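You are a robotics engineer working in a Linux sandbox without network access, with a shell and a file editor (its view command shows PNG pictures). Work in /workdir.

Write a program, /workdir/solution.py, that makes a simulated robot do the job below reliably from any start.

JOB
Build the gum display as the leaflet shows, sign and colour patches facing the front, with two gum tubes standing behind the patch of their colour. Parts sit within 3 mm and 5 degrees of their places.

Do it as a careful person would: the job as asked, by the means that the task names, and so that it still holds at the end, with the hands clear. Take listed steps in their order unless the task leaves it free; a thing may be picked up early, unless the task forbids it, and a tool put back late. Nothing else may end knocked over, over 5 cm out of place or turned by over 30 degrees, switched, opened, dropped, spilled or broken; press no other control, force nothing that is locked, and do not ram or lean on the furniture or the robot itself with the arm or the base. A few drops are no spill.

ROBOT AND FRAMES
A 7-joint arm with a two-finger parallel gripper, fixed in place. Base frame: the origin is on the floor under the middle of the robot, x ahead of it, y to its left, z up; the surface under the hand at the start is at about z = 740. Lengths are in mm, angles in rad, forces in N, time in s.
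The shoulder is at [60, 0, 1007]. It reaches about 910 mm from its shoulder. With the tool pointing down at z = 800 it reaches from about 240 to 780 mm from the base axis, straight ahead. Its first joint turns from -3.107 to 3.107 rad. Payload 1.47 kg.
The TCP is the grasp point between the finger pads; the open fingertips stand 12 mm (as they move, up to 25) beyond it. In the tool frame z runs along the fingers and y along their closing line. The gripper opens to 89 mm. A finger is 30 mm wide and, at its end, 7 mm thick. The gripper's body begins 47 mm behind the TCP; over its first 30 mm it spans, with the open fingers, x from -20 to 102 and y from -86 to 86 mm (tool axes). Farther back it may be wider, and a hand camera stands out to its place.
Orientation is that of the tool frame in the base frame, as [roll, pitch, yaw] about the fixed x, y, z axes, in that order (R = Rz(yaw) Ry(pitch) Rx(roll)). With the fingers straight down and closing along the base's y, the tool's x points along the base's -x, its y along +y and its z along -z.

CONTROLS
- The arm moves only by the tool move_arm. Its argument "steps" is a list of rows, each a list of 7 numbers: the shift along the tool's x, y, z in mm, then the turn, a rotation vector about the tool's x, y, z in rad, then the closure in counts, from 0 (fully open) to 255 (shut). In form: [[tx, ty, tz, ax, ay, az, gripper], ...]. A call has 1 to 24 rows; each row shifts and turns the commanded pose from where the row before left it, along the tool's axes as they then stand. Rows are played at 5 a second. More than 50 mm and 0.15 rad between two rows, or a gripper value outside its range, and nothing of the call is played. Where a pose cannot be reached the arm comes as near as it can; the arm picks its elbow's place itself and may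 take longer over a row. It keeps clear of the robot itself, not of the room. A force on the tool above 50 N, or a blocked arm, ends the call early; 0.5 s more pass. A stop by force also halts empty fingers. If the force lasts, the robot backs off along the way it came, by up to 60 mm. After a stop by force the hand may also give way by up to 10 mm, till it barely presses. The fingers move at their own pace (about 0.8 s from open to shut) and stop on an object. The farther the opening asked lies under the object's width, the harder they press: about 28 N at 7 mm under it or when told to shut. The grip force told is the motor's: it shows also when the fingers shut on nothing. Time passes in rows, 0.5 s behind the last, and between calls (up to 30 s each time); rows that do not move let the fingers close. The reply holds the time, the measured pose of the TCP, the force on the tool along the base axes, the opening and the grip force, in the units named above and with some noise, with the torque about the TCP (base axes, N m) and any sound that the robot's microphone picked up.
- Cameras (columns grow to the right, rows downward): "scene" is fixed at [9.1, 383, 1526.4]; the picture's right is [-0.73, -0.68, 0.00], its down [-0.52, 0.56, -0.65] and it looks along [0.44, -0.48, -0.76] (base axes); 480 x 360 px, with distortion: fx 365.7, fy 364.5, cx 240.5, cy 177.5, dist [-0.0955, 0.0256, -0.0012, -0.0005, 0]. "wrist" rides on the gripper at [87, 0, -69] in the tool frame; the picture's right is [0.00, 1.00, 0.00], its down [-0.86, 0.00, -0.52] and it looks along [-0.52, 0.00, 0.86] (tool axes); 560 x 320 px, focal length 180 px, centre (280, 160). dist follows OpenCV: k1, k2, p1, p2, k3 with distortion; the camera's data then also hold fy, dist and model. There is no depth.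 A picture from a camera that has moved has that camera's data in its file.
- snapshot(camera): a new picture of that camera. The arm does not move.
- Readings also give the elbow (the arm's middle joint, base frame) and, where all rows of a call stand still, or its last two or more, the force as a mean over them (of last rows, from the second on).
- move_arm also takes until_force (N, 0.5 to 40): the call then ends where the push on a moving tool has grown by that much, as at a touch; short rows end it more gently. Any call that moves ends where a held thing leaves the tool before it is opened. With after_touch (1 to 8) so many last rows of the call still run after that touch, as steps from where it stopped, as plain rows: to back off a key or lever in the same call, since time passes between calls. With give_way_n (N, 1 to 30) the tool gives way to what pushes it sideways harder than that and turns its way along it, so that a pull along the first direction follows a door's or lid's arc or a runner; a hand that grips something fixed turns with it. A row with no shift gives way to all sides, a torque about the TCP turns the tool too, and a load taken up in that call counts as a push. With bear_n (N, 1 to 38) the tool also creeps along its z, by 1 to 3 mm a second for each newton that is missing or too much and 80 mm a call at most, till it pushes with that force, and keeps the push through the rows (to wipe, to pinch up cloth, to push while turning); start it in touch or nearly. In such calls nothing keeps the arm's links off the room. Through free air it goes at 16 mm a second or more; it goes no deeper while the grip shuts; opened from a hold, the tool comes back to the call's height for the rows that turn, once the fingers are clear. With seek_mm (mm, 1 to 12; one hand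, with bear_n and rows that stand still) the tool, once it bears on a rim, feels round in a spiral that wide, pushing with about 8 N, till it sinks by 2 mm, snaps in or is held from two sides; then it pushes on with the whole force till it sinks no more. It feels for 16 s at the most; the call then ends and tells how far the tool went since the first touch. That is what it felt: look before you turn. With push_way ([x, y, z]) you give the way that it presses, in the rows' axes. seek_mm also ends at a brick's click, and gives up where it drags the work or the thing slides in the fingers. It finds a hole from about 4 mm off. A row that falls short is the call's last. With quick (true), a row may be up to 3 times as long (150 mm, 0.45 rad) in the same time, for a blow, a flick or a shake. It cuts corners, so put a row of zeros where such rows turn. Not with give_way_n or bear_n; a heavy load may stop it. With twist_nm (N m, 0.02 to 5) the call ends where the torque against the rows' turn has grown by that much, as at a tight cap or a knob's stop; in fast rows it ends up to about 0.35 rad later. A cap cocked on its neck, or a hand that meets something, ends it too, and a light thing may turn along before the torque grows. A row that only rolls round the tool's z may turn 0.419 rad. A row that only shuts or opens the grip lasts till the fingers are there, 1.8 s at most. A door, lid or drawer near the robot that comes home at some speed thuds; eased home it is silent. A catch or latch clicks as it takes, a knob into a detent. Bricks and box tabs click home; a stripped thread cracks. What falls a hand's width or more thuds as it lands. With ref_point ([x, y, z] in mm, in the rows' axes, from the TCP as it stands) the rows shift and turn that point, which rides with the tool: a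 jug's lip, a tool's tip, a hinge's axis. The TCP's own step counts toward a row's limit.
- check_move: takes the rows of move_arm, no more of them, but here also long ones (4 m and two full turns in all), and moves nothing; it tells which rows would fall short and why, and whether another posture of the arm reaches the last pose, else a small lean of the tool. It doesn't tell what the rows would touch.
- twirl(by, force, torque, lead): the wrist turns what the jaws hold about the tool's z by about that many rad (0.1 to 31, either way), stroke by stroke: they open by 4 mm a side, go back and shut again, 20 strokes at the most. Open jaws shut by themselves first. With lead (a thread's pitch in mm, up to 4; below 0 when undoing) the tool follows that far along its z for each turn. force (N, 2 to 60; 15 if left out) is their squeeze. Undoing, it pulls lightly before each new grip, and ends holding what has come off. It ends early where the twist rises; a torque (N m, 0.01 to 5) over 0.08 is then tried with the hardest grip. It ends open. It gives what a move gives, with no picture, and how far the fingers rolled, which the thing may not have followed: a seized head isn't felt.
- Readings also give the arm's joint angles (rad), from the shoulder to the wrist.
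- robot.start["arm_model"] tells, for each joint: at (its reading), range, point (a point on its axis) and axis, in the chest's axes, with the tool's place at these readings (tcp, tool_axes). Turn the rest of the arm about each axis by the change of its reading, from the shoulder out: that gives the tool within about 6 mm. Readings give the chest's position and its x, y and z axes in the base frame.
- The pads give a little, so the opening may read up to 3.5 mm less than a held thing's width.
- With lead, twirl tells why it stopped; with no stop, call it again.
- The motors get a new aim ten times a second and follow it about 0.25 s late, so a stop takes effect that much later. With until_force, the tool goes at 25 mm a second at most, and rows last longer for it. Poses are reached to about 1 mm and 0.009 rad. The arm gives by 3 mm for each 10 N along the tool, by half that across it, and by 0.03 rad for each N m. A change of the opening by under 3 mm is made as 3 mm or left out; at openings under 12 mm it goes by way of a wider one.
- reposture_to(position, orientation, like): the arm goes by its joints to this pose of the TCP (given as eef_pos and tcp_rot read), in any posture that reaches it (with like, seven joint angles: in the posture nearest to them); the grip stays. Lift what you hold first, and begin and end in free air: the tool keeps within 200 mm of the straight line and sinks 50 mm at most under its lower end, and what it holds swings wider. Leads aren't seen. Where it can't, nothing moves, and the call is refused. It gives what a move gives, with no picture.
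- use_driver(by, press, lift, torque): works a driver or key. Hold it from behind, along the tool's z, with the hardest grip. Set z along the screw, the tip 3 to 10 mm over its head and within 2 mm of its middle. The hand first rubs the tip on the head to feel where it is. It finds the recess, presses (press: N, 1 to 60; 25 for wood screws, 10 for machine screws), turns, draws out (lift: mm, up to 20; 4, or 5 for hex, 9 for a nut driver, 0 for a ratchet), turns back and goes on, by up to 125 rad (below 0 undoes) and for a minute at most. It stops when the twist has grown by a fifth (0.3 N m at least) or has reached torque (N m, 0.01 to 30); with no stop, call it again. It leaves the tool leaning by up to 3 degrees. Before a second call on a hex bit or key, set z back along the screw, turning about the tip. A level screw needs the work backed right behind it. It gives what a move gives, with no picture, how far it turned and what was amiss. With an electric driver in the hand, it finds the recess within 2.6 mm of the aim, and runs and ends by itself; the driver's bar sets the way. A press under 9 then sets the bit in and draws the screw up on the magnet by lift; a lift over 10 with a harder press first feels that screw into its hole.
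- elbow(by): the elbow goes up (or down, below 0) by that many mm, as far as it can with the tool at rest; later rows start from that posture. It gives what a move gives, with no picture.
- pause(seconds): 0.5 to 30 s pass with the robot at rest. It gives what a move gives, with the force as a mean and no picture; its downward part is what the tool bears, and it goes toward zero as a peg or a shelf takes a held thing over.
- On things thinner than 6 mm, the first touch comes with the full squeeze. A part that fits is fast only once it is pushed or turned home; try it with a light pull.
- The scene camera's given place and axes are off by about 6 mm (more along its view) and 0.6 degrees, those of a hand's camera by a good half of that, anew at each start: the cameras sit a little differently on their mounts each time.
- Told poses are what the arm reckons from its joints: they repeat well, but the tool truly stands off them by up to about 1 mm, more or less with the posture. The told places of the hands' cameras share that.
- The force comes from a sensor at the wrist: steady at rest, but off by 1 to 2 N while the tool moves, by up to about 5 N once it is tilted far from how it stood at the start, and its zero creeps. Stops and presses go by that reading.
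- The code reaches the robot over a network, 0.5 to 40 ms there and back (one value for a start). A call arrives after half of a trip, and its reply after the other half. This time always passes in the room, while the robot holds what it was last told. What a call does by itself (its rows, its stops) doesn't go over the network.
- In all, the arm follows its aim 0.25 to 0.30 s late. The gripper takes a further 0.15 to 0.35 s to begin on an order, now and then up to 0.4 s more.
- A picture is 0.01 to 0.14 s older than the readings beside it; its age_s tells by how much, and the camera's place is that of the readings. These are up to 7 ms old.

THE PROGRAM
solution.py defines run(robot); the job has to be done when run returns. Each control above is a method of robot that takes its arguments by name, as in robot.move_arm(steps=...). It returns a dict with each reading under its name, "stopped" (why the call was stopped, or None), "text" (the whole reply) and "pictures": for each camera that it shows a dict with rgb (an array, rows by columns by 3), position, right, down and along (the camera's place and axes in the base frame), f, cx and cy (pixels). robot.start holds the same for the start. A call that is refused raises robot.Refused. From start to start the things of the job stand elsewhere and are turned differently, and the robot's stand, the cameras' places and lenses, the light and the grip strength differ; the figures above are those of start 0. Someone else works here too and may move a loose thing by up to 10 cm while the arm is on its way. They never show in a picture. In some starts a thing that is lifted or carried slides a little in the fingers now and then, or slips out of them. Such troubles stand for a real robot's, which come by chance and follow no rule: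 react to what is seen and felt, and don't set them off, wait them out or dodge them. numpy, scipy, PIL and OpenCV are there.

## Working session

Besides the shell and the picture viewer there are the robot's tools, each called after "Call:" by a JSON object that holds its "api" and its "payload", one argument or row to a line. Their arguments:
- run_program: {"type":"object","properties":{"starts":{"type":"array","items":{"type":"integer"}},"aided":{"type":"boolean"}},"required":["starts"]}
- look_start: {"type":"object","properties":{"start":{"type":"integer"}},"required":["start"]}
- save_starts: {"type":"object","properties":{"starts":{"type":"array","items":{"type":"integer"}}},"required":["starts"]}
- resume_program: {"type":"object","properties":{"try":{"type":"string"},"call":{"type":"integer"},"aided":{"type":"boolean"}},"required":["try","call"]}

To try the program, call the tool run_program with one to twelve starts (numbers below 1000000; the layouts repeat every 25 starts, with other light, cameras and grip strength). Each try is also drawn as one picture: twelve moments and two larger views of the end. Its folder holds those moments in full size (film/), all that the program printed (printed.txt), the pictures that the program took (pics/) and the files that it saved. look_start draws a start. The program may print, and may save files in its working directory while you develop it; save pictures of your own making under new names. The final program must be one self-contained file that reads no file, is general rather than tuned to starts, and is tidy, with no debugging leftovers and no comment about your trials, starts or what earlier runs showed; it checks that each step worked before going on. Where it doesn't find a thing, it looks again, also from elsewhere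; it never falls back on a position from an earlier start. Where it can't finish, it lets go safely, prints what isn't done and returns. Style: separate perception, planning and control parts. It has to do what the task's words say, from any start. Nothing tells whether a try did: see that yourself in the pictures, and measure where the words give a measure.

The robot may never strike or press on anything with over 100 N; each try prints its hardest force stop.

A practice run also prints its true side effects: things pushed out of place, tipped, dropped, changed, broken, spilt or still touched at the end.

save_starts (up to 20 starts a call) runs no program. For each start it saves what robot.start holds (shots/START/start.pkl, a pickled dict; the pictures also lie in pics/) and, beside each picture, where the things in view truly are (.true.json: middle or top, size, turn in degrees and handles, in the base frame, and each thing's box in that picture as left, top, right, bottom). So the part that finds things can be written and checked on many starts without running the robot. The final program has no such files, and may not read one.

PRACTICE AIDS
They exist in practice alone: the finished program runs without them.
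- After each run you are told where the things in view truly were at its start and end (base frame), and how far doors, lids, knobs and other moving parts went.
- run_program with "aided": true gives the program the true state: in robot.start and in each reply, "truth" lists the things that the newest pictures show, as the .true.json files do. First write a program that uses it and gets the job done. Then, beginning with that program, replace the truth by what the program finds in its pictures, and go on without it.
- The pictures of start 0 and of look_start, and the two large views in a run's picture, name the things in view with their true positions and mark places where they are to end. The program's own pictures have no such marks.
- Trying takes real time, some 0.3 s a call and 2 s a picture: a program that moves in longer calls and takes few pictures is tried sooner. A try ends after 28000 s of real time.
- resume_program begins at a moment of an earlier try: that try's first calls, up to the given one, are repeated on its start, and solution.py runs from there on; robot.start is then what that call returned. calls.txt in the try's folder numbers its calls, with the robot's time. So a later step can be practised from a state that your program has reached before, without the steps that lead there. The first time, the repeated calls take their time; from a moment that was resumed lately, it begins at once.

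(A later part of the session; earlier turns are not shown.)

```bash
cd /workdir && cat src/d_plan.py src/e_arm.py dv.py montage.py
```

```text
# ======================================================================================
# Planning
# ======================================================================================

DOWN = np.diag([-1.0, 1.0, -1.0])


def tool_turn(yaw, lean=0.0):
    """The tool pointing down with its camera looking towards the yaw; a lean lifts the camera."""
    return turn(Z * yaw) @ turn(Y * lean) @ DOWN


def tool_yaw(tool):
    return np.arctan2(-tool[0, 1], tool[1, 1])


def azimuth(frame):
    return np.arctan2(frame[1, 3], frame[0, 3])


def wrist_angle(tool):
    """Roughly where the last joint stands with the tool at this pose."""
    return wrapped(np.pi + azimuth(tool) - tool_yaw(tool))


def between(start, end, shares):
    """Poses on the straight way between two, with the turn that keeps the wrist off its stop."""
    spin = wrapped(azimuth(end) - azimuth(start)) + wrist_angle(start) - wrist_angle(end)
    rest = Rotation.from_matrix(start[:3, :3].T @ turn(-Z * spin) @ end[:3, :3]).as_rotvec()
    return [pose(start[:3, 3] + share * (end[:3, 3] - start[:3, 3]),
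                 turn(Z * spin * share) @ start[:3, :3] @ turn(rest * share)) for share in shares]


def way(start, end, stride, swing=0.14):
    """Even steps from one pose to another, none longer than the stride or the swing."""
    first = offset(start, between(start, end, [0.01])[0]) * 100
    count = int(max(np.linalg.norm(first[:3]) / stride, 1.1 * np.linalg.norm(first[3:]) / swing)) + 1
    shares = np.arange(1, count + 1) / count
    if count > 2 and stride > 15:
        shares = np.r_[0.25 / count, 0.9 / count, (np.arange(1, count - 1) + 0.8) / count, 1 - 0.3 / count, 1]
    return between(start, end, shares)


def clearance(mover, bodies, lifts=(0,)):
    """The least gap between a body and the others, also when it is raised by each of the lifts."""
    back = inverse(mover.pose)
    cloud = np.vstack([carry(back @ body.pose, body.shape.skin) for body in bodies] + [np.full((1, 3), 999.0)])
    cloud = np.vstack([cloud - lift * back[:3, 2] for lift in lifts])
    low, high = mover.shape.bounds
    cloud = cloud[((cloud > low - 15) & (cloud < high + 15)).all(axis=1)]
    return min(solid.distance(cloud).min(initial=15) for solid in mover.shape.solids)


def route(start, end, load, bodies, floor):
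    """Up, across and down, high enough for the load (bodies in the tool's frame) to pass over all."""
    corners = np.vstack([carry(body.pose, body.shape.hull.corners) for body in load])
    hang = max(-(corners @ tool[2, :3]).min() for tool in (start, end))
    span = end[:2, 3] - start[:2, 3]
    for body in bodies:
        points = carry(body.pose, body.shape.skin[::7]) - [*start[:2, 3], 0]
        share = np.clip(points[:, :2] @ span / (span @ span + 1), 0, 1)
        if (np.linalg.norm(points[:, :2] - share[:, None] * span, axis=1) < 130).any():
            floor = max(floor, carry(body.pose, body.shape.hull.corners)[:, 2].max())
    rises = [floor + 22 + hang - tool[2, 3] for tool in (start, end)]
    return [shifted(tool, Z * rise) for tool, rise in zip((start, end), rises) if rise > 1] + [end]


@dataclass
class Step:
    """A part and its place in the display; it first meets its neighbours at `entry` over that place."""
    name: str
    place: tuple
    entry: float

    @property
    def goal(self):
        return pose(self.place)


def building_steps():
    sides = (-1, 1)
    return [*(Step("side panel", (0, side * SLOT_Y, -SLOT_DEPTH), SLOT_DEPTH) for side in sides),
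            Step("step block", (WALL_PITCH / 2, 0, 0), 26),
            Step("tall wall", (WALL_PITCH, 0, 0), 83),
            Step("medium wall", (0, 0, 0), 68),
            Step("low wall", (-WALL_PITCH, 0, 0), 54),
            *(Step("lane divider", (0, lane * LANE_PITCH, DIVIDER_LEVEL), 74 - DIVIDER_LEVEL) for lane in (1, 0, -1)),
            *(Step("sign post", (POST_X, side * POST_Y, -SOCKET_DEPTH), SOCKET_DEPTH) for side in sides),
            Step("header sign", (POST_X, 0, POST_HEIGHT - SOCKET_DEPTH - FORK_DEPTH), FORK_DEPTH)]


def stocking_steps(colours):
    """The back row, then the front row; colours are those of the patches from left to right."""
    return [Step(f"{colour} gum tube", (x, y, z), 80 - z)
            for x, z in ((WALL_PITCH / 2, STEP_HEIGHT), (-WALL_PITCH / 2, 0)) for colour, y in zip(colours, LANES)]


@dataclass
class Grip:
    """The ways to take a part from above, best first."""
    axis: int       # of the part, along which the fingers close
    spots: tuple    # along the part's top
    depths: tuple   # of the fingertips under the top
    leans: tuple = (0.0, 0.15, -0.15, 0.3, -0.3, 0.45)
    gap: float = 5.0  # between each finger and the part when it is let go


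GRIPS = {
    "panel": Grip(1, (5, 24), (26, 20)),
    "block": Grip(0, (0, 15, -15), (20, 15, 11), gap=4),
    "wall": Grip(0, (0, 24, -24), (24, 18)),
    "divider": Grip(1, (24, -24), (20, 15)),
    "post": Grip(1, (0,), (30, 24), gap=4),
    "sign": Grip(0, (0, 20, -20), (26, 20), gap=6),
    "tube": Grip(1, (0,), (16, 13, 10), (0.2, 0.0, 0.35, 0.5), gap=2),
}


@dataclass
class Grasp:
    part: Body
    hold: np.ndarray  # the tool's pose in the part's frame
    width: float
    gap: float

    @property
    def tool(self):
        return self.part.pose @ self.hold

    @property
    def opening(self):
        return self.width + 2 * max(self.gap, 5)


def grasps(part, rolls=(0.0,)):
    """All ways to take the part, each with a cost; a roll tips the hand towards one finger."""
    grip = GRIPS[part.name.split()[-1]]
    width = 2 * part.shape.bounds[1][grip.axis]
    choices = (grip.spots, grip.depths, grip.leans if rolls == (0.0,) else (0.0,), rolls, (0, np.pi))
    for picks in product(*map(enumerate, choices)):
        ranks, (along, depth, lean, roll, side) = zip(*picks)
        spot = np.eye(3)[1 - grip.axis] * along
        spot[2] = part.shape.top(spot[None])[0] - depth
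        axes = tool_turn(side + np.pi / 2 * (1 + grip.axis), lean) @ turn(X * roll)
        hold = pose(spot, axes) @ pose(-Z * fingertip(width))
        yield np.dot(ranks, (1.5, 1.2, 1, 0.5, 0.1)), Grasp(part, hold, width, grip.gap)


def spun(grasp):
    """The grasp itself or, on a round part, the same grasp from all sides, each with a cost."""
    if grasp.part.shape.period:
        return [(0, grasp)]
    easiest = azimuth(grasp.part.pose) + np.pi - tool_yaw(grasp.hold)
    return [(0.3 * abs(spin), replace(grasp, part=grasp.part.at(upright(grasp.part.position, easiest + spin))))
            for spin in np.linspace(-2, 2, 9)]


def hand_room(tool, opening, bodies):
    """The room round the hand on its way straight down to the pose; none if the wrist can't turn so."""
    if abs(wrist_angle(tool)) > 2.5:
        return 0.0
    return clearance(hand(tool, opening), bodies, lifts=(0, 12, 30, 55, 85))


def in_sight(tool, mount, bodies):
    """Whether the hand camera sees the place between the fingers."""
    eye, middle = (tool @ mount)[:3, 3], tool[None, :3, 3]
    return not any(body.shape.hull.blocks(carry(inverse(body.pose), eye), carry(inverse(body.pose), middle), 2)[0]
                   for body in bodies)


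def roomy_grasps(part, goal, others, mount, rolls=(0.0,)):
    """The grasps that leave the hand room where the part stands and at its goal, best first."""
    def crowding(room):
        return 0.7 * max(6 - room, 0)

    here, there = (nearby(others, frame[:3, 3], 260) for frame in (part.pose, goal))
    options = []
    for cost, plain in grasps(part, rolls):
        tool = goal @ plain.hold
        room = hand_room(tool, plain.width + 2 * plain.gap, there)
        if room < 1 or not in_sight(tool, mount, there) or clearance(hand(plain.tool, plain.opening), [part]) < 2:
            continue
        for spin_cost, grasp in spun(plain):
            other_room = hand_room(grasp.tool, grasp.opening, here)
            if other_room > 1.5:
                options.append((cost + spin_cost + crowding(room) + crowding(other_room), grasp))
                grasp.rooms = np.array([room, other_room])  #DEV
    return [grasp for _, grasp in sorted(options, key=lambda option: option[0])]


def nearby(bodies, point, distance):
    return [body for body in bodies if np.linalg.norm(body.position[:2] - point[:2]) < distance]


def clearing(part, others):
    """A pose close by at which the part stands free and the hand has room to take it, or None."""
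    others = nearby(others, part.position, 320)
    for distance in (15, 25, 35, 50, 70):
        rooms = {}
        for shift in circle(distance, 8):
            stops = [part.at(part.pose @ pose([*shift * share, 3])) for share in (0.5, 1)]
            if clearance(stops[0], others) > 0 and clearance(stops[1], others) > 5:
                spot = part.at(part.pose @ pose([*shift, 0]))
                rooms[spot] = max(hand_room(grasp.tool, grasp.opening, others) for cost, grasp in grasps(spot) if cost < 1.3)
        if max(rooms.values(), default=0) > 6:
            return max(rooms, key=rooms.get).pose
    return None


# ======================================================================================
# Control
# ======================================================================================

SHUT = 255


def closure_for(opening):
    return float(np.interp(opening, (0, 11.9, 22.7, 36.7, 54, 72.1, FULL_OPENING), (SHUT, 220, 190, 150, 100, 50, 0)))


def nearest_on(path, tool):
    """The pose on the path that the tool has got to; the tool's own if it has left the path."""
    poses = [nudged(before, share * offset(before, after))
             for before, after in zip(path, path[1:]) for share in np.linspace(0, 1, 11)]
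    misses = [np.linalg.norm(offset(tool, other) * np.repeat([1, 100], 3)) for other in poses]
    return poses[np.argmin(misses)] if min(misses) < 2.5 else tool


class Arm:
    """Moves the tool along paths of poses and keeps track of what it was told."""

    def __init__(self, robot):
        self.robot = robot
        self.reading = robot.start
        self.aim = self.tool
        self.closure = closure_for(self.opening)

    @property
    def tool(self):
        return pose(self.reading["eef_pos"], Rotation.from_euler("xyz", self.reading["tcp_rot"]).as_matrix())

    @property
    def opening(self):
        return self.reading["gripper_width"]

    def rows(self, path):
        return [[*map(float, offset(before, after)), self.closure] for before, after in zip([self.aim] + path, path)]

    def play(self, path, **options):
        """Follows the path; False if it was stopped on the way."""
        for first in range(0, len(path), 24):
            piece = path[first:first + 24]
            self.reading = self.robot.move_arm(steps=self.rows(piece), **options)
            if self.reading["stopped"]:
                note("   stopped:", self.reading["stopped"][:70], self.tool[:3, 3], self.reading["force"])  #DEV
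                self.aim = nearest_on([self.aim] + piece, self.tool)
                return False
            self.aim = piece[-1]
        return True

    def reaches(self, *poses):
        """Whether the tool can go to these poses, one after another."""
        path = []
        for before, after in zip((self.aim,) + poses, poses):
            path += between(before, after, (1 / 3, 2 / 3, 1))
        text = self.robot.check_move(steps=self.rows(path))["text"]
        if "every row is in reach" not in text: note("check:", text[:300])  #DEV
        return "every row is in reach" in text

    def move(self, *poses, stride=42.0):
        """Goes through free air by way of the poses and comes to rest at the last."""
        path = []
        for before, after in zip((self.aim,) + poses, poses):
            path += way(before, after, stride)
        if not self.play(path + [poses[-1]] * 2):
            raise Trouble(f"the arm was stopped on its way ({self.reading['stopped']})")
        error = offset(self.tool, poses[-1])
        if np.linalg.norm(error[:3]) > 1.2 or np.abs(error[3:]).max() > 0.008:
            note("move error", error * [1, 1, 1, 1e3, 1e3, 1e3])  #DEV
            self.aim = self.tool
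            self.play(way(self.aim, poses[-1], stride) + [poses[-1]] * 2)

    def shift(self, shift, stride, **options):
        """Moves straight by the shift from where the tool was last told to be."""
        return self.play(way(self.aim, shifted(self.aim, shift), stride), **options)

    def rest(self, rows=2):
        self.play([self.aim] * rows)

    def set_fingers(self, closure):
        self.closure = closure
        self.rest(3)

    def line_up(self, goal, points):
        """Brings points that ride with the tool as near to their level place as the motors' steps allow."""
        best, least = None, np.inf
        for _ in range(4):
            tool = self.tool
            misses = (carry(goal, points) - carry(tool, points))[:, :2]
            worst = np.linalg.norm(misses, axis=1).max()
            note("   line up", misses.ravel(), offset(tool, goal)[3:] * 1000)  #DEV
            if worst < least:
                best, least = self.aim, worst
            if least < 0.5:
                return
            spin = wrapped(tool_yaw(goal) - tool_yaw(tool))
            self.play([pose(self.aim[:3, 3] + [*0.7 * misses.mean(axis=0), 0], turn(Z * 0.7 * spin) @ self.aim[:3, :3])] * 3)
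        self.play([best] * 3)
import json,glob,pickle,time
from full import *
np.set_printoptions(precision=2,suppress=True,linewidth=170)
def loadpic(path):
    c=json.load(open(path+'.json')); c['rgb']=cv2.imread(path+'.png')[:,:,::-1].copy(); return c
def draw(view,bodies,scenery=[],s=2,reach=1.5,flip=True):
    im=cv2.resize(np.uint8(255*(view.rgb[:,:,::-1]/255)**.8),None,fx=s,fy=s,interpolation=cv2.INTER_CUBIC)
    for t in trace_all([view],bodies,scenery,reach):
        m,ok=t.peaks(reach)
        for p,a,o,c in zip(t.places,m,ok,t.crowded):
            col=(255,0,255) if c else (0,255,0) if o and abs(a)<.7 else (0,255,255) if o else (255,255,0)
            cv2.circle(im,tuple(np.int32(((p+.5)*s-.5)*16)),12,col,-1,cv2.LINE_AA,4)
    return im[::-1,::-1].copy() if flip else im
def grid(ims,cols,out='tmp/a.png'):
    ims=list(ims)
    while len(ims)%cols: ims.append(ims[0]*0)
    cv2.imwrite(out,np.vstack([np.hstack(ims[i:i+cols]) for i in range(0,len(ims),cols)]))
def load_survey(d):
    L,display,mount,S=pickle.load(open(d+'/survey.pkl','rb'))
    V=[View(dict(rgb=rgb,f=f,cx=280,cy=160),pl,hand(t,88.8)) for rgb,f,pl,t in L]
    ring=carry(display,[(x,y,-20) for x in (-95,-85,110,120) for y in range(-100,101,10)])
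    g=np.median(np.vstack([pixels(v.rgb,p[i]) for v in V[:6] for p,i in [v.project(ring)] if i.any()]),axis=0)
    for v in V: v.grey=g
    return V,display,mount,g
import sys,glob,cv2,numpy as np
def montage(fs,out,cols=3,s=1.0,flip=True):
    ims=[]
    for f in fs:
        im=cv2.imread(f)
        if flip and 'wrist' in f: im=im[::-1,::-1].copy()
        if 'scene' in f: im=cv2.copyMakeBorder(im[20:340],0,0,40,40,0)
        im=cv2.resize(im,None,fx=s,fy=s,interpolation=cv2.INTER_CUBIC if s>=1 else cv2.INTER_AREA)
        cv2.putText(im,f.split('/')[-1][:-4],(3,14),0,.5,(0,255,255),1);ims.append(im)
    while len(ims)%cols: ims.append(ims[0]*0)
    cv2.imwrite(out,np.vstack([np.hstack(ims[i:i+cols]) for i in range(0,len(ims),cols)]))
if __name__=='__main__':
    montage(sys.argv[3:],'tmp/a.png',int(sys.argv[1]),float(sys.argv[2]))
```

```bash
cd /workdir && ls runs/015_start19 && grep -v "^found\|snap" runs/015_start19/log.txt | cut -c1-200 | tail -60
```

```text
calls.txt
film
film.png
kept.pkl
log.txt
pics
printed.txt
solution.py
   at grasp [-0.21  0.85 -0.77  1.51  1.44 -1.97]
   closed 4.7 26.4 [0.1, 0.4, 0.0] [-0.21  0.85 -0.67  3.51 -0.56 -1.98]
   lifted 4.7 [-0.3, 0.2, -1.0]
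move error [-0.21 -1.01 -1.   -0.07  3.63 -0.75]
   width 4.7
   held [ -1.36   0.17   1.42  -2.29 -16.99   0.88] [0.23 0.06 0.28 7.42 3.66 0.83] 0.65 100
   held [-0.82  0.11  0.97 -1.43 -5.51  2.04] [0.22 0.06 0.32 5.75 3.15 0.84] 0.65 101
   display [ 0.31 -0.05  0.07  6.56  2.58 -3.66] 0.93 296
   line up [-0.3  -0.37 -0.18 -0.25] [-3.41  2.58  0.87]
   stopped: stopped in row 10: the force on the tool changed by as much as was ask [628.9 352.5 853. ] [0.1, 0.1, 0.5]
   gap 5.28 [0.1, 0.1, 0.5] [-0.1, -0.04, 0.01] [ 0.1  -0.41  5.28]
   wiggled 5.18 [0.8, -0.4, 3.0] [0.09, 0.09, -0.02]
   stopped: stopped in row 3: the force on the tool changed by as much as was aske [628.4 352.6 852.9] [0.5, -0.1, 1.1]
   gap 5.18 [0.5, -0.1, 1.1] [-0.08, -0.11, 0.02] [-0.4  -0.31  5.18]
   wiggled 5.18 [0.9, -0.2, 2.6] [-0.05, -0.05, -0.04]
   stopped: stopped in row 4: the force on the tool changed by as much as was aske [628.3 352.5 852.9] [0.8, 0.0, 1.3]
   gap 5.18 [0.8, 0.0, 1.3] [-0.02, -0.07, -0.01] [-0.5  -0.41  5.18]
   wiggled 5.18 [0.4, -0.4, 2.8] [-0.03, -0.05, 0.01]
   stopped: stopped in row 3: the force on the tool changed by as much as was aske [628.4 352.7 852.9] [-0.2, -0.3, 1.6]
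   gap 5.18 [-0.2, -0.3, 1.6] [-0.04, -0.06, 0.01] [-0.4  -0.21  5.18]
   wiggled 5.18 [-0.3, -1.2, 3.1] [-0.06, 0.01, -0.01]
move error [-0.29  0.27  1.78 -1.41 -1.42  1.86]
   width 4.7
   held [ -1.08   0.21   1.29  -2.39 -17.62   0.23] [0.23 0.06 0.28 7.47 3.64 0.84] 0.65 101
   held [-0.55  0.13  0.8  -1.37 -6.12  1.7 ] [0.21 0.06 0.3  5.77 3.01 0.86] 0.64 99
   display [ 0.09 -0.37  0.24  8.33  3.72 -1.97] 0.91 291
   line up [-0.23 -0.98 -0.15 -0.91] [-2.6  -2.58  0.52]
   line up [-0.53  0.22 -0.45  0.29] [-2.6  -2.58  0.52]
   line up [ 0.37 -0.28  0.45 -0.21] [-2.6  -2.58  0.52]
   stopped: stopped in row 10: the force on the tool changed by as much as was ask [628.5 352.8 852.9] [0.6, -0.6, 1.1]
   gap 5.24 [0.6, -0.6, 1.1] [-0.2, -0.17, 0.01] [-0.29  0.04  5.24]
   wiggled 5.24 [0.7, -0.1, 3.1] [-0.17, -0.17, 0.02]
   stopped: stopped in row 4: the force on the tool changed by as much as was aske [628.4 352.8 852.9] [0.9, -0.1, 1.2]
   gap 5.24 [0.9, -0.1, 1.2] [-0.14, -0.12, 0.02] [-0.39  0.04  5.24]
   wiggled 5.24 [0.8, 0.3, 3.1] [-0.13, -0.1, 0.05]
   stopped: stopped in row 3: the force on the tool changed by as much as was aske [628.4 352.8 852.9] [0.8, 0.2, 1.5]
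   gap 5.24 [0.8, 0.2, 1.5] [-0.13, -0.09, 0.03] [-0.39  0.04  5.24]
   wiggled 5.24 [0.8, 0.1, 2.7] [-0.02, -0.08, -0.01]
   stopped: stopped in row 4: the force on the tool changed by as much as was aske [628.5 352.5 852.9] [0.4, 0.5, 1.4]
   gap 5.24 [0.4, 0.5, 1.4] [-0.09, -0.09, 0.01] [-0.29 -0.26  5.24]
   wiggled 5.34 [1.4, -0.2, 2.7] [0.03, 0.11, 0.07]
move error [ 0.53 -0.74  1.34 -6.61  4.42 -1.48]
   width 4.7
   held [  0.31   0.2    1.01  -2.48 -18.57   0.27] [0.23 0.06 0.28 7.25 3.67 0.84] 0.65 100
   held [-0.83  0.12  0.95 -1.27 -3.15  1.82] [0.2  0.06 0.25 5.8  2.7  0.85] 0.64 97
   display [-0.17 -0.51  0.18  5.32  3.69 -2.18] 0.94 296
   line up [-0.    0.33 -0.2   0.14] [ 2.52  0.47 -1.39]
   stopped: stopped in row 11: the force on the tool changed by as much as was ask [628.6 352.4 852.9] [-0.1, 0.1, 0.9]
   gap 5.15 [-0.1, 0.1, 0.9] [-0.1, -0.05, 0.03] [-0.14 -0.02  5.15]
   wiggled 5.15 [0.6, 0.1, 3.2] [0.08, 0.06, 0.03]
   stopped: stopped in row 4: the force on the tool changed by as much as was aske [628.4 352.  852.9] [0.3, 0.7, 1.3]
   gap 5.15 [0.3, 0.7, 1.3] [-0.06, -0.05, 0.07] [-0.34 -0.42  5.15]
   wiggled 5.25 [0.8, 0.4, 3.1] [0.17, 0.16, 0.08]
   stopped: stopped in row 3: the force on the tool changed by as much as was aske [628.7 351.8 853. ] [0.2, 0.8, 1.6]
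   gap 5.25 [0.2, 0.8, 1.6] [-0.12, -0.1, 0.07] [-0.04 -0.62  5.25]
   wiggled 5.25 [0.7, 0.4, 2.5] [-0.02, -0.09, 0.02]
   stopped: stopped in row 4: the force on the tool changed by as much as was aske [628.8 351.9 853. ] [0.3, 0.2, 1.4]
   gap 5.25 [0.3, 0.2, 1.4] [0.04, -0.03, 0.03] [ 0.06 -0.52  5.25]
   wiggled 5.25 [-0.2, 0.7, 2.8] [-0.14, -0.21, 0.03]
move error [ 1.15 -0.48  1.54  2.52  0.47 -1.39]
```

```bash
cd /workdir && grep -v "^found\|^    [a-z]" runs/015_start19/log.txt | cut -c1-170 | head -90; ls runs/015_start19/pics | tail
```

```text
   snap 5
base [(0.99, 167), (0.89, 152), (0.55, 104)]
   snap 8
turns [(0.97, 239), (0.84, 211)]
   snap 11
   snap 14
   snap 17
   snap 20
   snap 23
calibration [-0.3   1.06  5.21  4.66  1.65  0.37] rms 0.59
display [593.53 319.35 771.55] 45.12 grey [84.96 87.2  87.84]
   snap 26
   snap 29
   snap 32
move error [-0.57  0.19 -1.39  2.98  0.   -3.27]
   snap 36
   snap 39
   snap 42
   snap 45
   snap 48
   snap 51
   snap 54
   snap 57
   snap 60
===== side panel (0, -95.0, -12.0) call 60
grasp [ 5.    0.   79.15] [180.   0.] [15. 15.]
   snap 63
   see side panel [ 0.16  0.04 -0.09  2.3  -2.55  0.07] 0.77 60 64 [0.62 0.95 0.92]
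   see teal gum tube [0. 0. 0. 0. 0. 0.] 0.0 0 0 [0.62 0.95 0.92]
   see orange gum tube [-0.97  0.76 -0.56 -0.05  0.94 -0.  ] 0.61 17 23 [0.72 0.5  0.72]
   see purple gum tube [0. 0. 0. 0. 0. 0.] 0.0 0 0 [0.72 0.5  0.72]
   see white gum tube [-0.56  0.31  0.24 -0.04 -0.13  0.  ] 0.68 18 20 [0.5  0.86 0.86]
   at grasp [ 1.01  0.42 -0.32  2.12 -6.03 -4.88]
   closed 5.2 26.4 [-0.2, 0.0, 0.3] [ 0.87  0.42 -0.22  4.14  1.96 -4.9 ]
   lifted 4.7 [0.0, 0.2, -0.4]
   snap 69
   width 4.7
   held [-0.04 -0.39  0.97 -0.1  -3.35  5.25] [0.25 0.12 0.28 1.19 2.32 2.3 ] 0.74 68
   held [ 0.26 -0.31  0.68 -0.48 -1.31  3.86] [0.19 0.12 0.23 1.17 1.67 2.36] 0.72 65
   display [ 0.01 -0.01  0.21  1.64  1.33 -1.13] 0.94 323
   line up [-0.68  0.48 -0.46  0.28] [0.33 2.28 2.72]
   line up [-0.74  0.33 -0.51  0.12] [0.33 1.28 2.73]
   line up [-0.08 -0.13  0.22 -0.41] [0.33 1.29 3.73]
   stopped: stopped in row 14: the force on the tool changed by as much as was ask [665.5 256.1 839.2] [0.0, -0.1, 0.5]
   gap -0.47 [0.0, -0.1, 0.5] [-0.01, -0.06, -0.04] [ 0.37  0.08 -0.47]
   pressed -0.57 [-2.0, -1.6, 5.2] [0.03, -0.02, -0.03]
   snap 78
   see side panel [-1.03 -0.63 -1.47 -1.22 -1.46  0.02] 0.92 60 61 [0.88 0.96 0.97]
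===== side panel (0, 95.0, -12.0) call 78
check: would fall short: row 3, 4, 5, 6, 7, 8, 9, 10 (row 3: the arm is stretched; short by 71.0 mm and 0.0 rad; another posture of the arm reaches the last pose)
check: would fall short: row 3, 7, 8, 9, 10 (row 3: the arm is stretched; short by 9.0 mm and 0.0 rad; another posture of the arm reaches the last pose)
check: would fall short: row 2, 3, 4, 5, 6, 7, 8, 9, 10 (row 2: the arm is stretched; short by 4.0 mm and 0.0 rad; another posture of the arm reaches the last pose)
check: would fall short: row 2, 3, 4, 5, 6, 7, 8, 9, 10 (row 2: the arm is stretched; short by 21.0 mm and 0.0 rad; another posture of the arm reaches the last pose)
check: would fall short: row 2, 3, 4, 5, 6, 7, 8, 9, 10, 11 (row 2: the arm is stretched; short by 40.0 mm and 0.017 rad; another posture of the arm reaches the last pose
check: would fall short: row 3, 7, 8, 9, 10 (row 3: the arm is stretched; short by 11.0 mm and 0.0 rad; another posture of the arm reaches the last pose)
check: would fall short: row 3, 4, 5, 6, 7, 8, 9, 10 (row 3: the arm is stretched; short by 43.0 mm and 0.017 rad; another posture of the arm reaches the last pose)
check: would fall short: row 2, 3, 4, 5, 6, 7, 8, 9, 10 (row 2: the arm is stretched; short by 23.0 mm and 0.0 rad; another posture of the arm reaches the last pose)
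grasp [-2.28  0.   78.05] [180.    17.19] [15. 15.]
move error [-0.91 -0.78  0.2  -0.84  2.54  1.81]
   snap 90
   see side panel [ 0.15 -0.    1.17 -0.38  0.03 -4.21] 0.83 61 63 [0.71 0.97 0.95]
   see orange gum tube [-1.19  1.33 -0.   -0.16 -0.14  0.  ] 0.7 8 8 [0.5 0.5 0.9]
   see purple gum tube [0. 0. 0. 0. 0. 0.] 0.0 0 0 [0.5 0.5 0.9]
   at grasp [ 0.15  0.12 -0.15 -1.9  -0.54  1.93]
   closed 5.2 27.2 [0.3, 0.1, 0.5] [ 0.15  0.12 -0.15 -1.9  -0.54  1.93]
   lifted 4.7 [0.3, 0.1, -0.7]
   snap 97
   width 4.7
   held [ -1.36  -0.     1.09   2.22 -53.73  -1.49] [0.17 0.12 0.22 4.44 8.46 2.27] 0.71 57
   held [-0.4  -0.25  0.39 -1.88 -2.57  2.13] [0.12 0.12 0.18 4.4  3.26 2.47] 0.67 53
   display [ 0.23 -0.49 -0.13  1.02  1.01 -0.66] 0.82 264
   line up [ 0.3  -0.87  0.11 -0.69] [ 2.05 -5.65 -1.77]
   line up [-0.5  -0.67 -0.69 -0.49] [ 2.05 -5.65 -1.77]
   line up [-0.08  0.41 -0.1   0.43] [ 1.45 -5.65  0.14]
   stopped: stopped in row 15: the force on the tool changed by as much as was ask [525.1 384.9 838.5] [0.3, -0.2, 1.6]
   gap 0.28 [0.3, -0.2, 1.6] [-0.1, 0.14, 0.02] [-0.61  0.15  0.28]
   pressed 0.08 [0.2, 0.5, 5.3] [-0.21, 0.22, 0.0]
   snap 106
   see side panel [ 0.2  -0.21 -1.09  0.16  0.27  3.16] 0.76 60 62 [0.57 0.98 0.95]
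===== step block (24.0, 0, 0) call 106
grasp [ 0.    0.   41.07] [90.  0.] [15.    4.22]
move error [ 0.63  1.05 -0.41 -4.05 -0.01 -0.42]
   snap 110
   see step block [ 0.06 -0.97  0.19  1.7   0.06 -1.85] 0.8 132 162 [0.78 0.85 0.81]
   at grasp [-0.47  0.35  0.2  -2.08  4.71 -0.43]
   closed 38.0 28.2 [0.1, -0.5, -0.1] [-0.33  0.21 -0.1  -2.08  3.71 -0.43]
   lifted 38.0 [-0.2, -0.3, -1.2]
   snap 116
   width 38.0
   held [ 0.6  -0.16  0.05  0.29 -5.72  1.71] [0.03 0.13 0.1  7.23 1.57 0.63] 0.93 159
144_wrist.json
144_wrist.png
147_wrist.json
147_wrist.png
156_wrist.json
156_wrist.png
173_wrist.json
173_wrist.png
192_wrist.json
192_wrist.png
```

View /workdir/runs/015_start19/film.png

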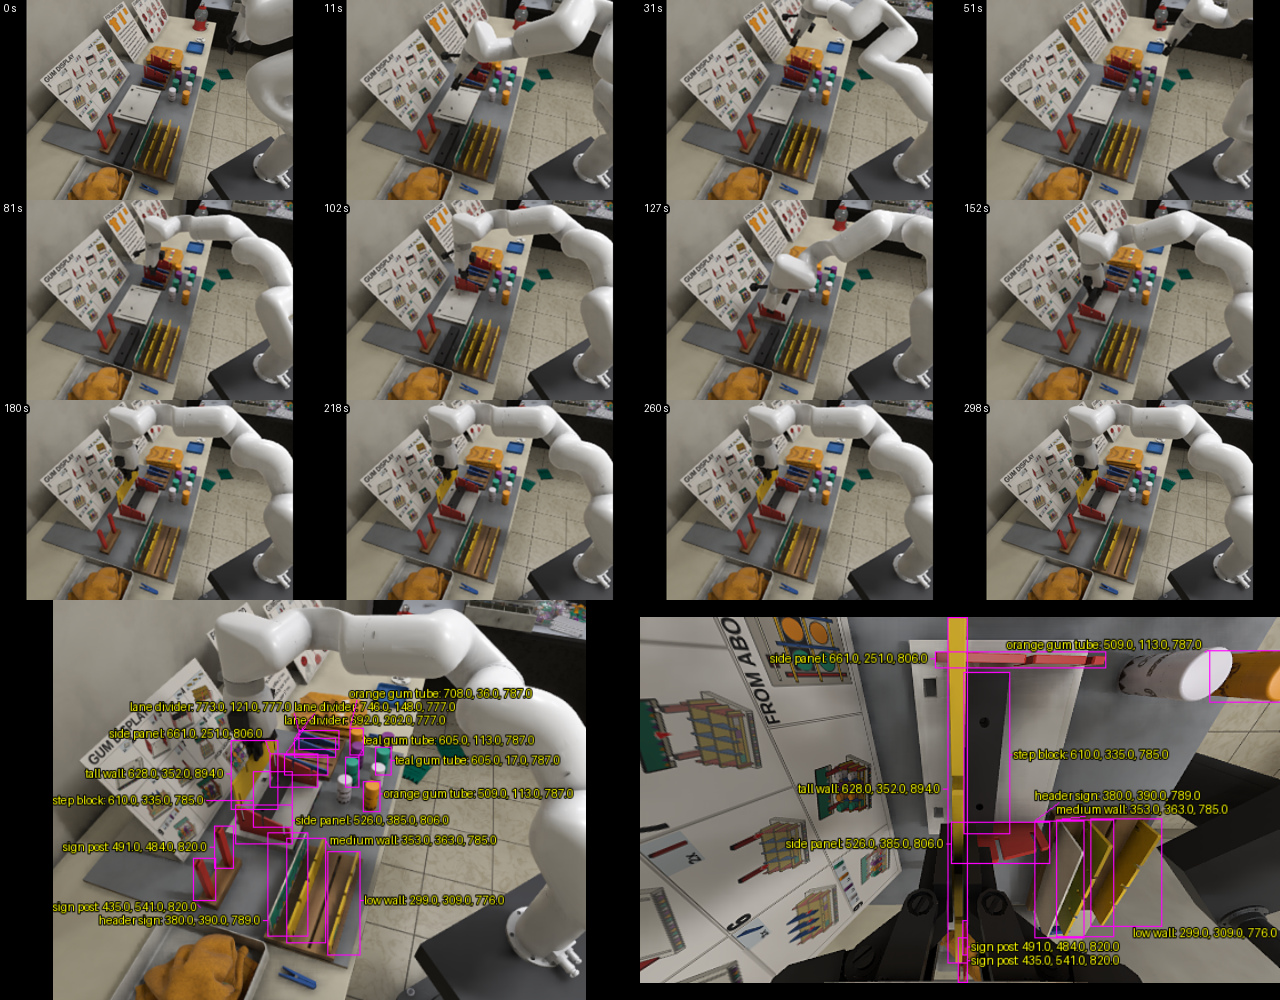

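```bash
cd /workdir && grep -v "^found\|^    [a-z]" runs/015_start19/log.txt | cut -c1-170 | sed -n 90,125p; echo; echo START0; grep "=====\|gap\|pressed\|held\|display\|grasp \[" runs/015_start0/log.txt | cut -c1-150
```

```text
   held [ 0.6  -0.16  0.05  0.29 -5.72  1.71] [0.03 0.13 0.1  7.23 1.57 0.63] 0.93 159
   held [ 0.47 -0.19  0.61 -0.56  2.5   2.04] [0.04 0.11 0.12 5.71 1.87 0.54] 0.86 150
   display [-0.14 -0.66  0.15  2.85  1.94 -2.  ] 0.89 311
   line up [ 0.17  0.04 -0.21 -0.21] [-0.45 -4.44 -2.8 ]
   stopped: stopped in row 23: the force on the tool changed by as much as was ask [610.5 336.5 813.2] [-0.3, -0.2, 0.0]
   gap -0.22 [-0.3, -0.2, 0.0] [-0.03, -0.08, 0.0] [ 0.18  0.3  -0.22]
   pressed -0.22 [-1.4, 0.4, 4.7] [-0.29, -0.27, -0.03]
   snap 123
   see step block [ 0.21 -0.52  0.16  8.17  0.3  -3.71] 0.97 157 160 [0.98 0.97 0.98]
===== tall wall (48.0, 0, 0) call 123
grasp [ 0.    0.   74.62] [90.  0.] [15.  14.4]
   snap 126
   see tall wall [ 0.08 -2.61  4.12 -2.18  0.05 -1.61] 0.64 139 145 [0.97 0.33 0.95]
   at grasp [-0.21  0.85 -0.77  1.51  1.44 -1.97]
   closed 4.7 26.4 [0.1, 0.4, 0.0] [-0.21  0.85 -0.67  3.51 -0.56 -1.98]
   lifted 4.7 [-0.3, 0.2, -1.0]
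move error [-0.21 -1.01 -1.   -0.07  3.63 -0.75]
   snap 133
   width 4.7
   held [ -1.36   0.17   1.42  -2.29 -16.99   0.88] [0.23 0.06 0.28 7.42 3.66 0.83] 0.65 100
   held [-0.82  0.11  0.97 -1.43 -5.51  2.04] [0.22 0.06 0.32 5.75 3.15 0.84] 0.65 101
   display [ 0.31 -0.05  0.07  6.56  2.58 -3.66] 0.93 296
   line up [-0.3  -0.37 -0.18 -0.25] [-3.41  2.58  0.87]
   stopped: stopped in row 10: the force on the tool changed by as much as was ask [628.9 352.5 853. ] [0.1, 0.1, 0.5]
   gap 5.28 [0.1, 0.1, 0.5] [-0.1, -0.04, 0.01] [ 0.1  -0.41  5.28]
   wiggled 5.18 [0.8, -0.4, 3.0] [0.09, 0.09, -0.02]
   stopped: stopped in row 3: the force on the tool changed by as much as was aske [628.4 352.6 852.9] [0.5, -0.1, 1.1]
   gap 5.18 [0.5, -0.1, 1.1] [-0.08, -0.11, 0.02] [-0.4  -0.31  5.18]
   wiggled 5.18 [0.9, -0.2, 2.6] [-0.05, -0.05, -0.04]
   stopped: stopped in row 4: the force on the tool changed by as much as was aske [628.3 352.5 852.9] [0.8, 0.0, 1.3]
   gap 5.18 [0.8, 0.0, 1.3] [-0.02, -0.07, -0.01] [-0.5  -0.41  5.18]
   wiggled 5.18 [0.4, -0.4, 2.8] [-0.03, -0.05, 0.01]
   stopped: stopped in row 3: the force on the tool changed by as much as was aske [628.4 352.7 852.9] [-0.2, -0.3, 1.6]
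   gap 5.18 [-0.2, -0.3, 1.6] [-0.04, -0.06, 0.01] [-0.4  -0.21  5.18]
   wiggled 5.18 [-0.3, -1.2, 3.1] [-0.06, 0.01, -0.01]
move error [-0.29  0.27  1.78 -1.41 -1.42  1.86]

START0
display [495.07 -44.63 770.21] 0.0 grey [94.48 91.64 86.94]
===== side panel (0, -95.0, -12.0) call 60
grasp [ 5.    0.   79.15] [180.   0.] [15. 15.]
   at grasp [ 0.2  -0.68  0.34  0.95 -0.23  1.71]
   held [-1.46 -0.12  1.76  0.38 -3.38  0.23] [0.31 0.1  0.33 1.24 2.68 1.8 ] 0.71 70
   held [-0.66 -0.16  0.99  0.54 -0.06  0.17] [0.26 0.09 0.28 1.27 2.11 1.73] 0.71 70
   display [-0.12  0.38 -0.23  1.83 -0.14  0.57] 0.92 321
   gap -0.18 [0.4, 0.0, -0.1] [-0.02, 0.06, 0.01] [ 0.53  0.15 -0.18]
   pressed -0.18 [-2.5, 0.9, 6.0] [0.02, 0.12, 0.01]
===== side panel (0, 95.0, -12.0) call 76
grasp [ 5.    0.   79.15] [180.   0.] [15. 15.]
   at grasp [ 0.39  0.03  0.3   2.75 -4.15  0.5 ]
   held [ 0.76  0.16  1.01 -0.23  8.53 -4.93] [0.26 0.13 0.29 1.26 2.41 2.39] 0.71 69
   held [ 0.65  0.16  0.55 -0.04 -1.45 -5.06] [0.2  0.13 0.34 1.28 2.53 2.44] 0.71 70
   display [-0.11 -0.45  0.24  1.39  2.02 -0.31] 0.91 296
   gap -2.09 [0.0, -0.3, 0.2] [0.04, 0.02, 0.01] [ 0.03  0.53 -2.09]
   pressed -2.09 [-3.1, -0.3, 6.7] [-0.01, 0.03, 0.0]
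===== step block (24.0, 0, 0) call 93
grasp [ 0.    0.   41.07] [90.  0.] [15.    6.07]
   at grasp [ 0.15  0.25  0.93  1.26 -0.27 -2.5 ]
   held [-0.4  -0.02  0.05 -0.58 -4.18  0.03] [0.03 0.12 0.07 7.32 1.25 0.56] 0.95 154
   held [-0.41 -0.01  0.08 -0.1  -3.36  0.09] [0.03 0.1  0.08 5.71 1.23 0.55] 0.95 154
   display [ 0.09  0.14  0.29 -0.16  1.35 -1.26] 0.84 315
   gap 0.11 [-0.5, 0.2, 2.4] [-0.06, -0.01, -0.01] [ 0.49 -0.71  0.11]
   pressed 0.01 [-0.2, 1.0, 6.4] [0.22, 0.04, 0.12]
===== tall wall (48.0, 0, 0) call 116
grasp [ 0.    0.   74.62] [90.  0.] [15.   14.62]
   at grasp [ 0.5   0.03 -1.19 -6.93 -1.55  1.23]
   held [-0.77  0.22  1.54 -0.8  14.26 -2.87] [0.24 0.06 0.27 7.13 4.49 0.77] 0.76 105
   held [-0.53  0.19  0.79 -0.63  3.98 -2.44] [0.21 0.06 0.26 5.61 2.73 0.77] 0.73 103
   display [-0.31 -0.07 -0.12  1.9   7.54 -1.14] 0.96 292
   gap 2.29 [1.1, -0.8, 0.7] [-0.13, -0.02, 0.08] [-0.13 -0.34  2.29]
   pressed 2.29 [0.0, -1.7, 5.6] [-0.35, 0.01, -0.04]
===== medium wall (0, 0, 0) call 139
grasp [ 0.    0.   64.62] [90.  0.] [11.64 12.37]
   at grasp [ 0.29 -0.58  0.17  0.22 -1.61 -4.63]
   held [-0.75 -0.54  1.21  2.22  9.29  4.95] [0.24 0.06 0.25 7.59 3.41 0.85] 0.76 102
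   held [-0.64 -0.56  0.89  1.24  3.61  5.31] [0.21 0.07 0.24 5.82 2.64 0.84] 0.79 101
   display [ 0.    0.44 -0.13 -7.26  4.08  0.12] 0.79 388
   gap 2.48 [1.2, -1.2, 0.2] [0.01, -0.06, -0.09] [ 0.21 -0.92  2.48]
   pressed 2.18 [0.8, -2.4, 3.0] [0.16, 0.03, -0.06]
===== low wall (-48.0, 0, 0) call 162
grasp [ 0.    0.   46.62] [90.  0.] [12.74 11.59]
   at grasp [ 0.57  0.05  0.07 -2.22  1.43 -2.9 ]
   held [-0.28 -0.27  2.27  0.41 -6.41  2.98] [0.21 0.07 0.26 7.87 3.72 0.87] 0.8 104
   held [ 0.13 -0.27  1.77  0.32 -1.17  3.04] [0.18 0.07 0.22 5.95 2.62 0.85] 0.78 101
   display [ 0.3   0.67  0.69 -5.7  -3.38 -3.07] 0.76 578
   gap 0.64 [-0.1, -0.2, 0.5] [0.1, -0.01, 0.02] [ 0.56 -0.51  0.64]
   pressed 0.34 [-0.2, 0.1, 0.3] [-0.01, 0.02, 0.08]
===== lane divider (0, 47.5, 30.0) call 190
grasp [-24.     0.    40.82] [180.   0.] [5.5  2.54]
   at grasp [-0.69  0.08 -0.11 -1.44 -0.69  1.85]
   held [-0.76 -0.07 -1.88  2.41 -5.39 -0.45] [0.06 0.1  0.26 7.14 4.06 1.83] 0.77 85
   held [-0.74 -0.11 -1.18  1.4  -0.44  0.15] [0.06 0.1  0.38 5.71 3.42 1.67] 0.67 79
   display [ 0.17  0.88  0.18 -2.14  7.9  -0.74] 0.82 720
   gap 1.27 [0.0, -0.4, 0.3] [0.05, -0.01, 0.02] [ 0.11 -0.18  1.27]
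   pressed 1.27 [-1.5, -0.9, 5.6] [-0.01, -0.31, -0.01]
===== lane divider (0, 0.0, 30.0) call 207
grasp [24.    0.   45.42] [180.   0.] [5.5  9.59]
   at grasp [ 0.28 -0.24 -0.5  -7.96  0.78 -1.67]
   held [ 3.33  0.03 -3.73 -2.51 15.79 -3.89] [0.6  0.13 0.63 3.29 4.1  4.26] 0.79 43
   held [ 0.56  0.02 -0.75  0.12 -0.02 -1.12] [0.38 0.07 0.41 3.03 2.65 1.88] 0.82 43
   display [-0.31  0.53 -0.33 -1.77  0.46  1.97] 0.82 545
   gap 25.67 [0.3, 0.2, 0.4] [-0.04, 0.02, 0.02] [ 0.08 -0.48 25.67]
   gap 25.77 [0.2, -0.2, 1.8] [0.03, 0.05, 0.02] [ 0.08 -0.18 25.77]
   gap 6.57 [3.6, -1.1, -0.8] [0.05, -0.18, 0.02] [0.88 0.02 6.57]
   gap 1.97 [1.3, -0.8, 0.0] [0.08, -0.01, 0.02] [ 1.18 -0.58  1.97]
   pressed 1.87 [1.8, -0.5, 4.3] [0.07, 0.14, 0.01]
===== lane divider (0, -47.5, 30.0) call 235
grasp [24.    0.   45.42] [180.   0.] [5.5  9.88]
   at grasp [ 0.64 -0.07 -0.3  -2.74 -0.3  -7.39]
   held [ 3.47  0.07 -3.93 -2.71 11.   -5.26] [0.57 0.13 0.6  2.92 3.96 4.33] 0.73 44
   held [ 0.76  0.01 -1.    1.09 -2.24  0.37] [0.38 0.19 0.43 3.22 2.85 6.01] 0.71 37
   display [-0.49  0.37  0.51 -1.11  0.13 -1.47] 0.83 579
   gap 0.53 [2.7, 0.1, 0.3] [0.09, -0.05, 0.0] [ 1.09 -0.08  0.53]
   pressed 0.53 [1.9, 0.0, 4.9] [0.03, 0.08, 0.01]
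===== sign post (76.0, -75.0, -16.0) call 257
grasp [  0.     0.   135.99] [180.   0.] [ 9.08 15.  ]
   at grasp [-1.13 -0.43 -0.3   3.21 -1.48 -7.15]
   held [ 1.19  0.43 -1.49  4.98 20.32  0.04] [0.95 0.19 0.75 2.5  5.49 7.69] 0.62 43
   held [ 0.41  0.25 -0.84  1.92  2.95 -0.51] [0.41 0.18 0.34 2.36 2.5  7.71] 0.62 46
   display [-0.67  0.79  0.33 -0.02 -0.18 -2.42] 0.85 422
   gap 1.52 [0.0, -0.2, 0.9] [0.02, 0.0, 0.02] [ 0.12 -0.1   1.52]
   pressed 1.52 [-0.8, -1.2, 5.0] [0.03, 0.04, 0.03]
===== sign post (76.0, 75.0, -16.0) call 273
grasp [  0.     0.   135.99] [180.   0.] [ 9.08 15.  ]
   at grasp [ 0.4   0.07  0.03  2.92  3.17 -8.  ]
   held [ 1.04  0.41 -2.08  5.53 19.34 -0.71] [0.85 0.21 0.66 2.82 4.91 7.69] 0.55 41
   held [ 0.58  0.11 -0.98  0.17  3.77 -0.47] [0.46 0.21 0.37 2.79 3.68 7.84] 0.52 41
   display [-0.16  0.23  1.06 -0.06  0.55  3.83] 0.85 490
   gap 1.09 [0.4, -0.2, 0.5] [0.05, 0.05, 0.02] [0.49 0.42 1.09]
   pressed 0.99 [-1.4, -0.4, 5.4] [0.04, 0.24, 0.03]
===== header sign (76.0, 0, 99.0) call 291
grasp [ 0.    0.   70.49] [90.  0.] [15. 15.]
   at grasp [-0.18 -0.68 -0.03 -0.79  0.13  1.67]
   held [ -0.01  -0.01  -0.41  -0.   -30.34  -0.63] [ 4.    0.06  1.76  8.   23.98  0.78] 0.75 114
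   held [-0.   -0.01  0.64  0.05 -2.11 -0.84] [0.7  0.05 0.49 6.   3.81 0.71] 0.75 110
   display [-0.95  0.02  0.68  0.67  1.52 -0.46] 0.91 577
   gap -5.12 [0.4, -0.2, -0.2] [0.02, 0.05, 0.03] [-0.19 -0.18 -5.12]
   pressed -5.52 [0.2, 0.3, 3.3] [0.0, 0.01, 0.03]
===== teal gum tube (24.0, np.float64(71.25), 28.0) call 312
grasp [-4.84  0.   83.88] [180.    11.46] [11.23  7.84]
   at grasp [-0.35  0.01 -0.66 -0.53 -0.48 -3.5 ]
   held [-1.11  0.07  0.47 -1.68  6.58 -0.43] [0.23 0.11 0.19 2.82 2.73 7.86] 0.76 54
   held [-0.68  0.04  0.21 -2.5   2.16 -0.92] [0.21 0.11 0.18 2.75 2.24 7.78] 0.82 57
   display [-0.62  0.05  0.45  2.56  8.88  0.2 ] 0.89 680
   gap -2.17 [0.0, 0.1, 0.6] [-0.03, 0.01, 0.01] [ 0.04  0.61 -2.17]
   pressed -2.37 [-1.3, -0.4, 5.2] [0.03, -0.05, 0.03]
===== orange gum tube (24.0, np.float64(23.75), 28.0) call 332
grasp [-4.84  0.   86.88] [180.    11.46] [ 3.7 15. ]
   at grasp [-0.05 -0.17 -0.46  3.93 -4.36  1.  ]
   held [-0.68  0.28 -0.41 -0.8   4.63 -0.42] [0.25 0.12 0.2  2.93 2.38 7.83] 0.81 55
   held [-0.45  0.3  -0.52 -0.27  2.31 -0.43] [0.22 0.12 0.18 2.8  1.97 7.75] 0.82 56
   display [-0.75  0.29  0.35 -0.53  9.75  0.91] 0.87 711
   gap 5.76 [0.3, -0.2, 1.0] [0.04, 0.09, 0.02] [-0.08  0.14  5.76]
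   gap 5.66 [0.1, -0.5, 1.5] [0.11, 0.02, 0.03] [-0.38  0.24  5.66]
   gap 5.66 [0.1, -0.2, 1.1] [0.07, 0.01, 0.04] [-0.28  0.14  5.66]
   gap -1.84 [-0.1, -0.4, 0.6] [0.06, -0.03, 0.03] [-0.38  0.04 -1.84]
   pressed -1.64 [-1.4, -0.1, 5.3] [0.01, 0.04, 0.02]
===== purple gum tube (24.0, np.float64(-23.75), 28.0) call 357
grasp [-4.84  0.   86.88] [180.    11.46] [ 3.7  11.68]
   at grasp [-0.72 -0.21 -1.31 -3.12 -2.01 -0.74]
   held [-0.62  0.15 -0.23  2.24 12.29  0.62] [0.23 0.11 0.19 2.64 2.7  7.85] 0.76 52
   held [-0.3   0.12 -0.36  1.17  6.    0.61] [0.2  0.12 0.18 2.69 2.22 7.77] 0.75 50
   display [-0.56  0.08  0.59 -3.77  8.3   0.6 ] 0.85 692
   gap -2.15 [0.4, -0.5, 1.3] [0.06, -0.02, 0.02] [-1.06 -0.54 -2.15]
   pressed -2.35 [-1.2, 0.1, 6.6] [0.05, 0.02, 0.03]
===== white gum tube (24.0, np.float64(-71.25), 28.0) call 378
grasp [-4.84  0.   86.88] [180.    11.46] [ 3.7 15. ]
   at grasp [-0.16 -0.52  0.32 -2.36 -2.98  3.9 ]
   held [-1.15  0.36  0.94  4.31  3.67  0.6 ] [0.25 0.13 0.23 2.95 2.31 7.83] 0.88 60
   held [-0.55  0.21  0.42  3.12 -0.07  1.18] [0.21 0.13 0.2  2.81 1.87 7.77] 0.88 55
   display [-0.18  0.4   0.48 -1.14  7.82  0.43] 0.79 647
   gap 5.36 [-0.2, 0.0, 0.2] [0.02, -0.01, 0.01] [ 0.45 -0.64  5.36]
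   gap 5.36 [0.4, -0.1, 1.0] [0.05, 0.02, 0.01] [ 0.25 -0.44  5.36]
   gap 5.36 [0.2, -0.4, 1.6] [0.1, 0.06, 0.02] [ 0.25 -0.44  5.36]
   gap 5.26 [0.0, 0.0, 0.4] [0.03, 0.02, 0.02] [ 0.55 -0.34  5.26]
   held [-1.21  0.18  0.89  2.03  4.73  0.05] [0.26 0.12 0.22 2.84 2.46 7.83] 0.93 61
   held [-0.5   0.11  0.43  1.92 -0.53  0.63] [0.21 0.12 0.19 2.78 1.9  7.77] 0.83 56
   display [-0.67  0.43  0.12 -4.6   9.1   1.28] 0.8 649
   gap -1.4 [0.5, -0.1, 0.1] [0.01, 0.04, 0.02] [-0.83 -0.58 -1.4 ]
   pressed -1.4 [-1.0, 0.0, 4.9] [0.12, 0.09, 0.04]
===== teal gum tube (-24.0, np.float64(71.25), 0) call 412
grasp [-4.84  0.   89.88] [180.    11.46] [ 4.76 13.86]
   at grasp [ 0.37 -0.16  0.24 -2.25 -1.72  0.64]
   held [-1.59  0.25  1.03  2.66 -9.45  0.9 ] [0.3  0.14 0.24 2.87 2.79 7.84] 0.84 53
   held [-1.48  0.26  0.83  2.18 -6.29  1.03] [0.24 0.13 0.2  2.73 2.22 7.75] 0.85 53
   display [-0.61  0.47  1.06  2.43  5.6   1.94] 0.8 831
   gap -4.24 [0.1, -0.4, 0.7] [0.04, 0.05, 0.02] [ 0.71  0.25 -4.24]
   pressed -4.34 [-0.8, 0.5, 5.4] [0.06, 0.06, 0.01]
===== orange gum tube (-24.0, np.float64(23.75), 0) call 434
grasp [-4.84  0.   86.88] [180.    11.46] [ 2.11 13.38]
   at grasp [-0.47  0.87 -0.33  3.32 -1.28 -1.28]
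   held [-1.16  0.15 -0.13  3.83 11.17  0.93] [0.23 0.1  0.18 2.57 2.43 7.82] 0.79 55
   held [-0.63  0.16 -0.41  4.35  5.14  1.65] [0.21 0.11 0.17 2.6  2.13 7.73] 0.73 52
   display [-0.16  0.26  0.65  1.39  2.64  0.35] 0.71 724
   gap -1.6 [-0.5, -0.2, 0.4] [0.01, -0.04, 0.01] [-0.82  0.02 -1.6 ]
   pressed -1.7 [-1.4, 1.1, 5.5] [-0.01, -0.08, 0.03]
===== purple gum tube (-24.0, np.float64(-23.75), 0) call 457
grasp [-4.84  0.   86.88] [180.    11.46] [ 2.11 15.  ]
   at grasp [-0.06 -0.7   0.44 -4.9  -2.67  0.16]
   held [-1.24 -0.1   0.59 -7.59 -9.23 -1.47] [0.25 0.12 0.2  2.84 2.58 7.86] 0.83 54
   held [-1.08 -0.02  0.4  -4.55 -5.22 -1.16] [0.22 0.11 0.19 2.72 2.28 7.78] 0.8 52
   display [ 0.1   0.4   1.42 -0.44  0.31  0.21] 0.71 746
   gap 4.11 [0.8, -0.4, 0.5] [0.04, 0.07, 0.01] [0.14 0.19 4.11]
   gap -2.09 [0.1, -0.5, 0.4] [0.03, 0.06, 0.02] [ 0.24  0.29 -2.09]
   pressed -2.19 [-1.8, 0.8, 6.5] [-0.1, 0.17, -0.03]
===== white gum tube (-24.0, np.float64(-71.25), 0) call 478
grasp [-4.84  0.   86.88] [180.    11.46] [ 2.11 15.  ]
   at grasp [-0.36  0.15  0.12  1.59 -5.19 -3.46]
   held [-1.27  0.23  1.09  7.09  6.33  1.89] [0.31 0.11 0.23 2.82 2.94 7.84] 0.83 56
   held [-0.14  0.13  0.44  4.15 -2.34  1.5 ] [0.24 0.13 0.2  2.85 2.19 7.76] 0.8 53
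   display [-0.39  0.29  0.86 -2.42  4.03 -0.37] 0.73 723
   gap -1.68 [0.2, -0.5, -0.5] [0.04, 0.01, 0.03] [-2.   -0.44 -1.68]
   pressed -2.18 [-1.6, 0.6, 5.8] [-0.03, 0.05, 0.01]
```

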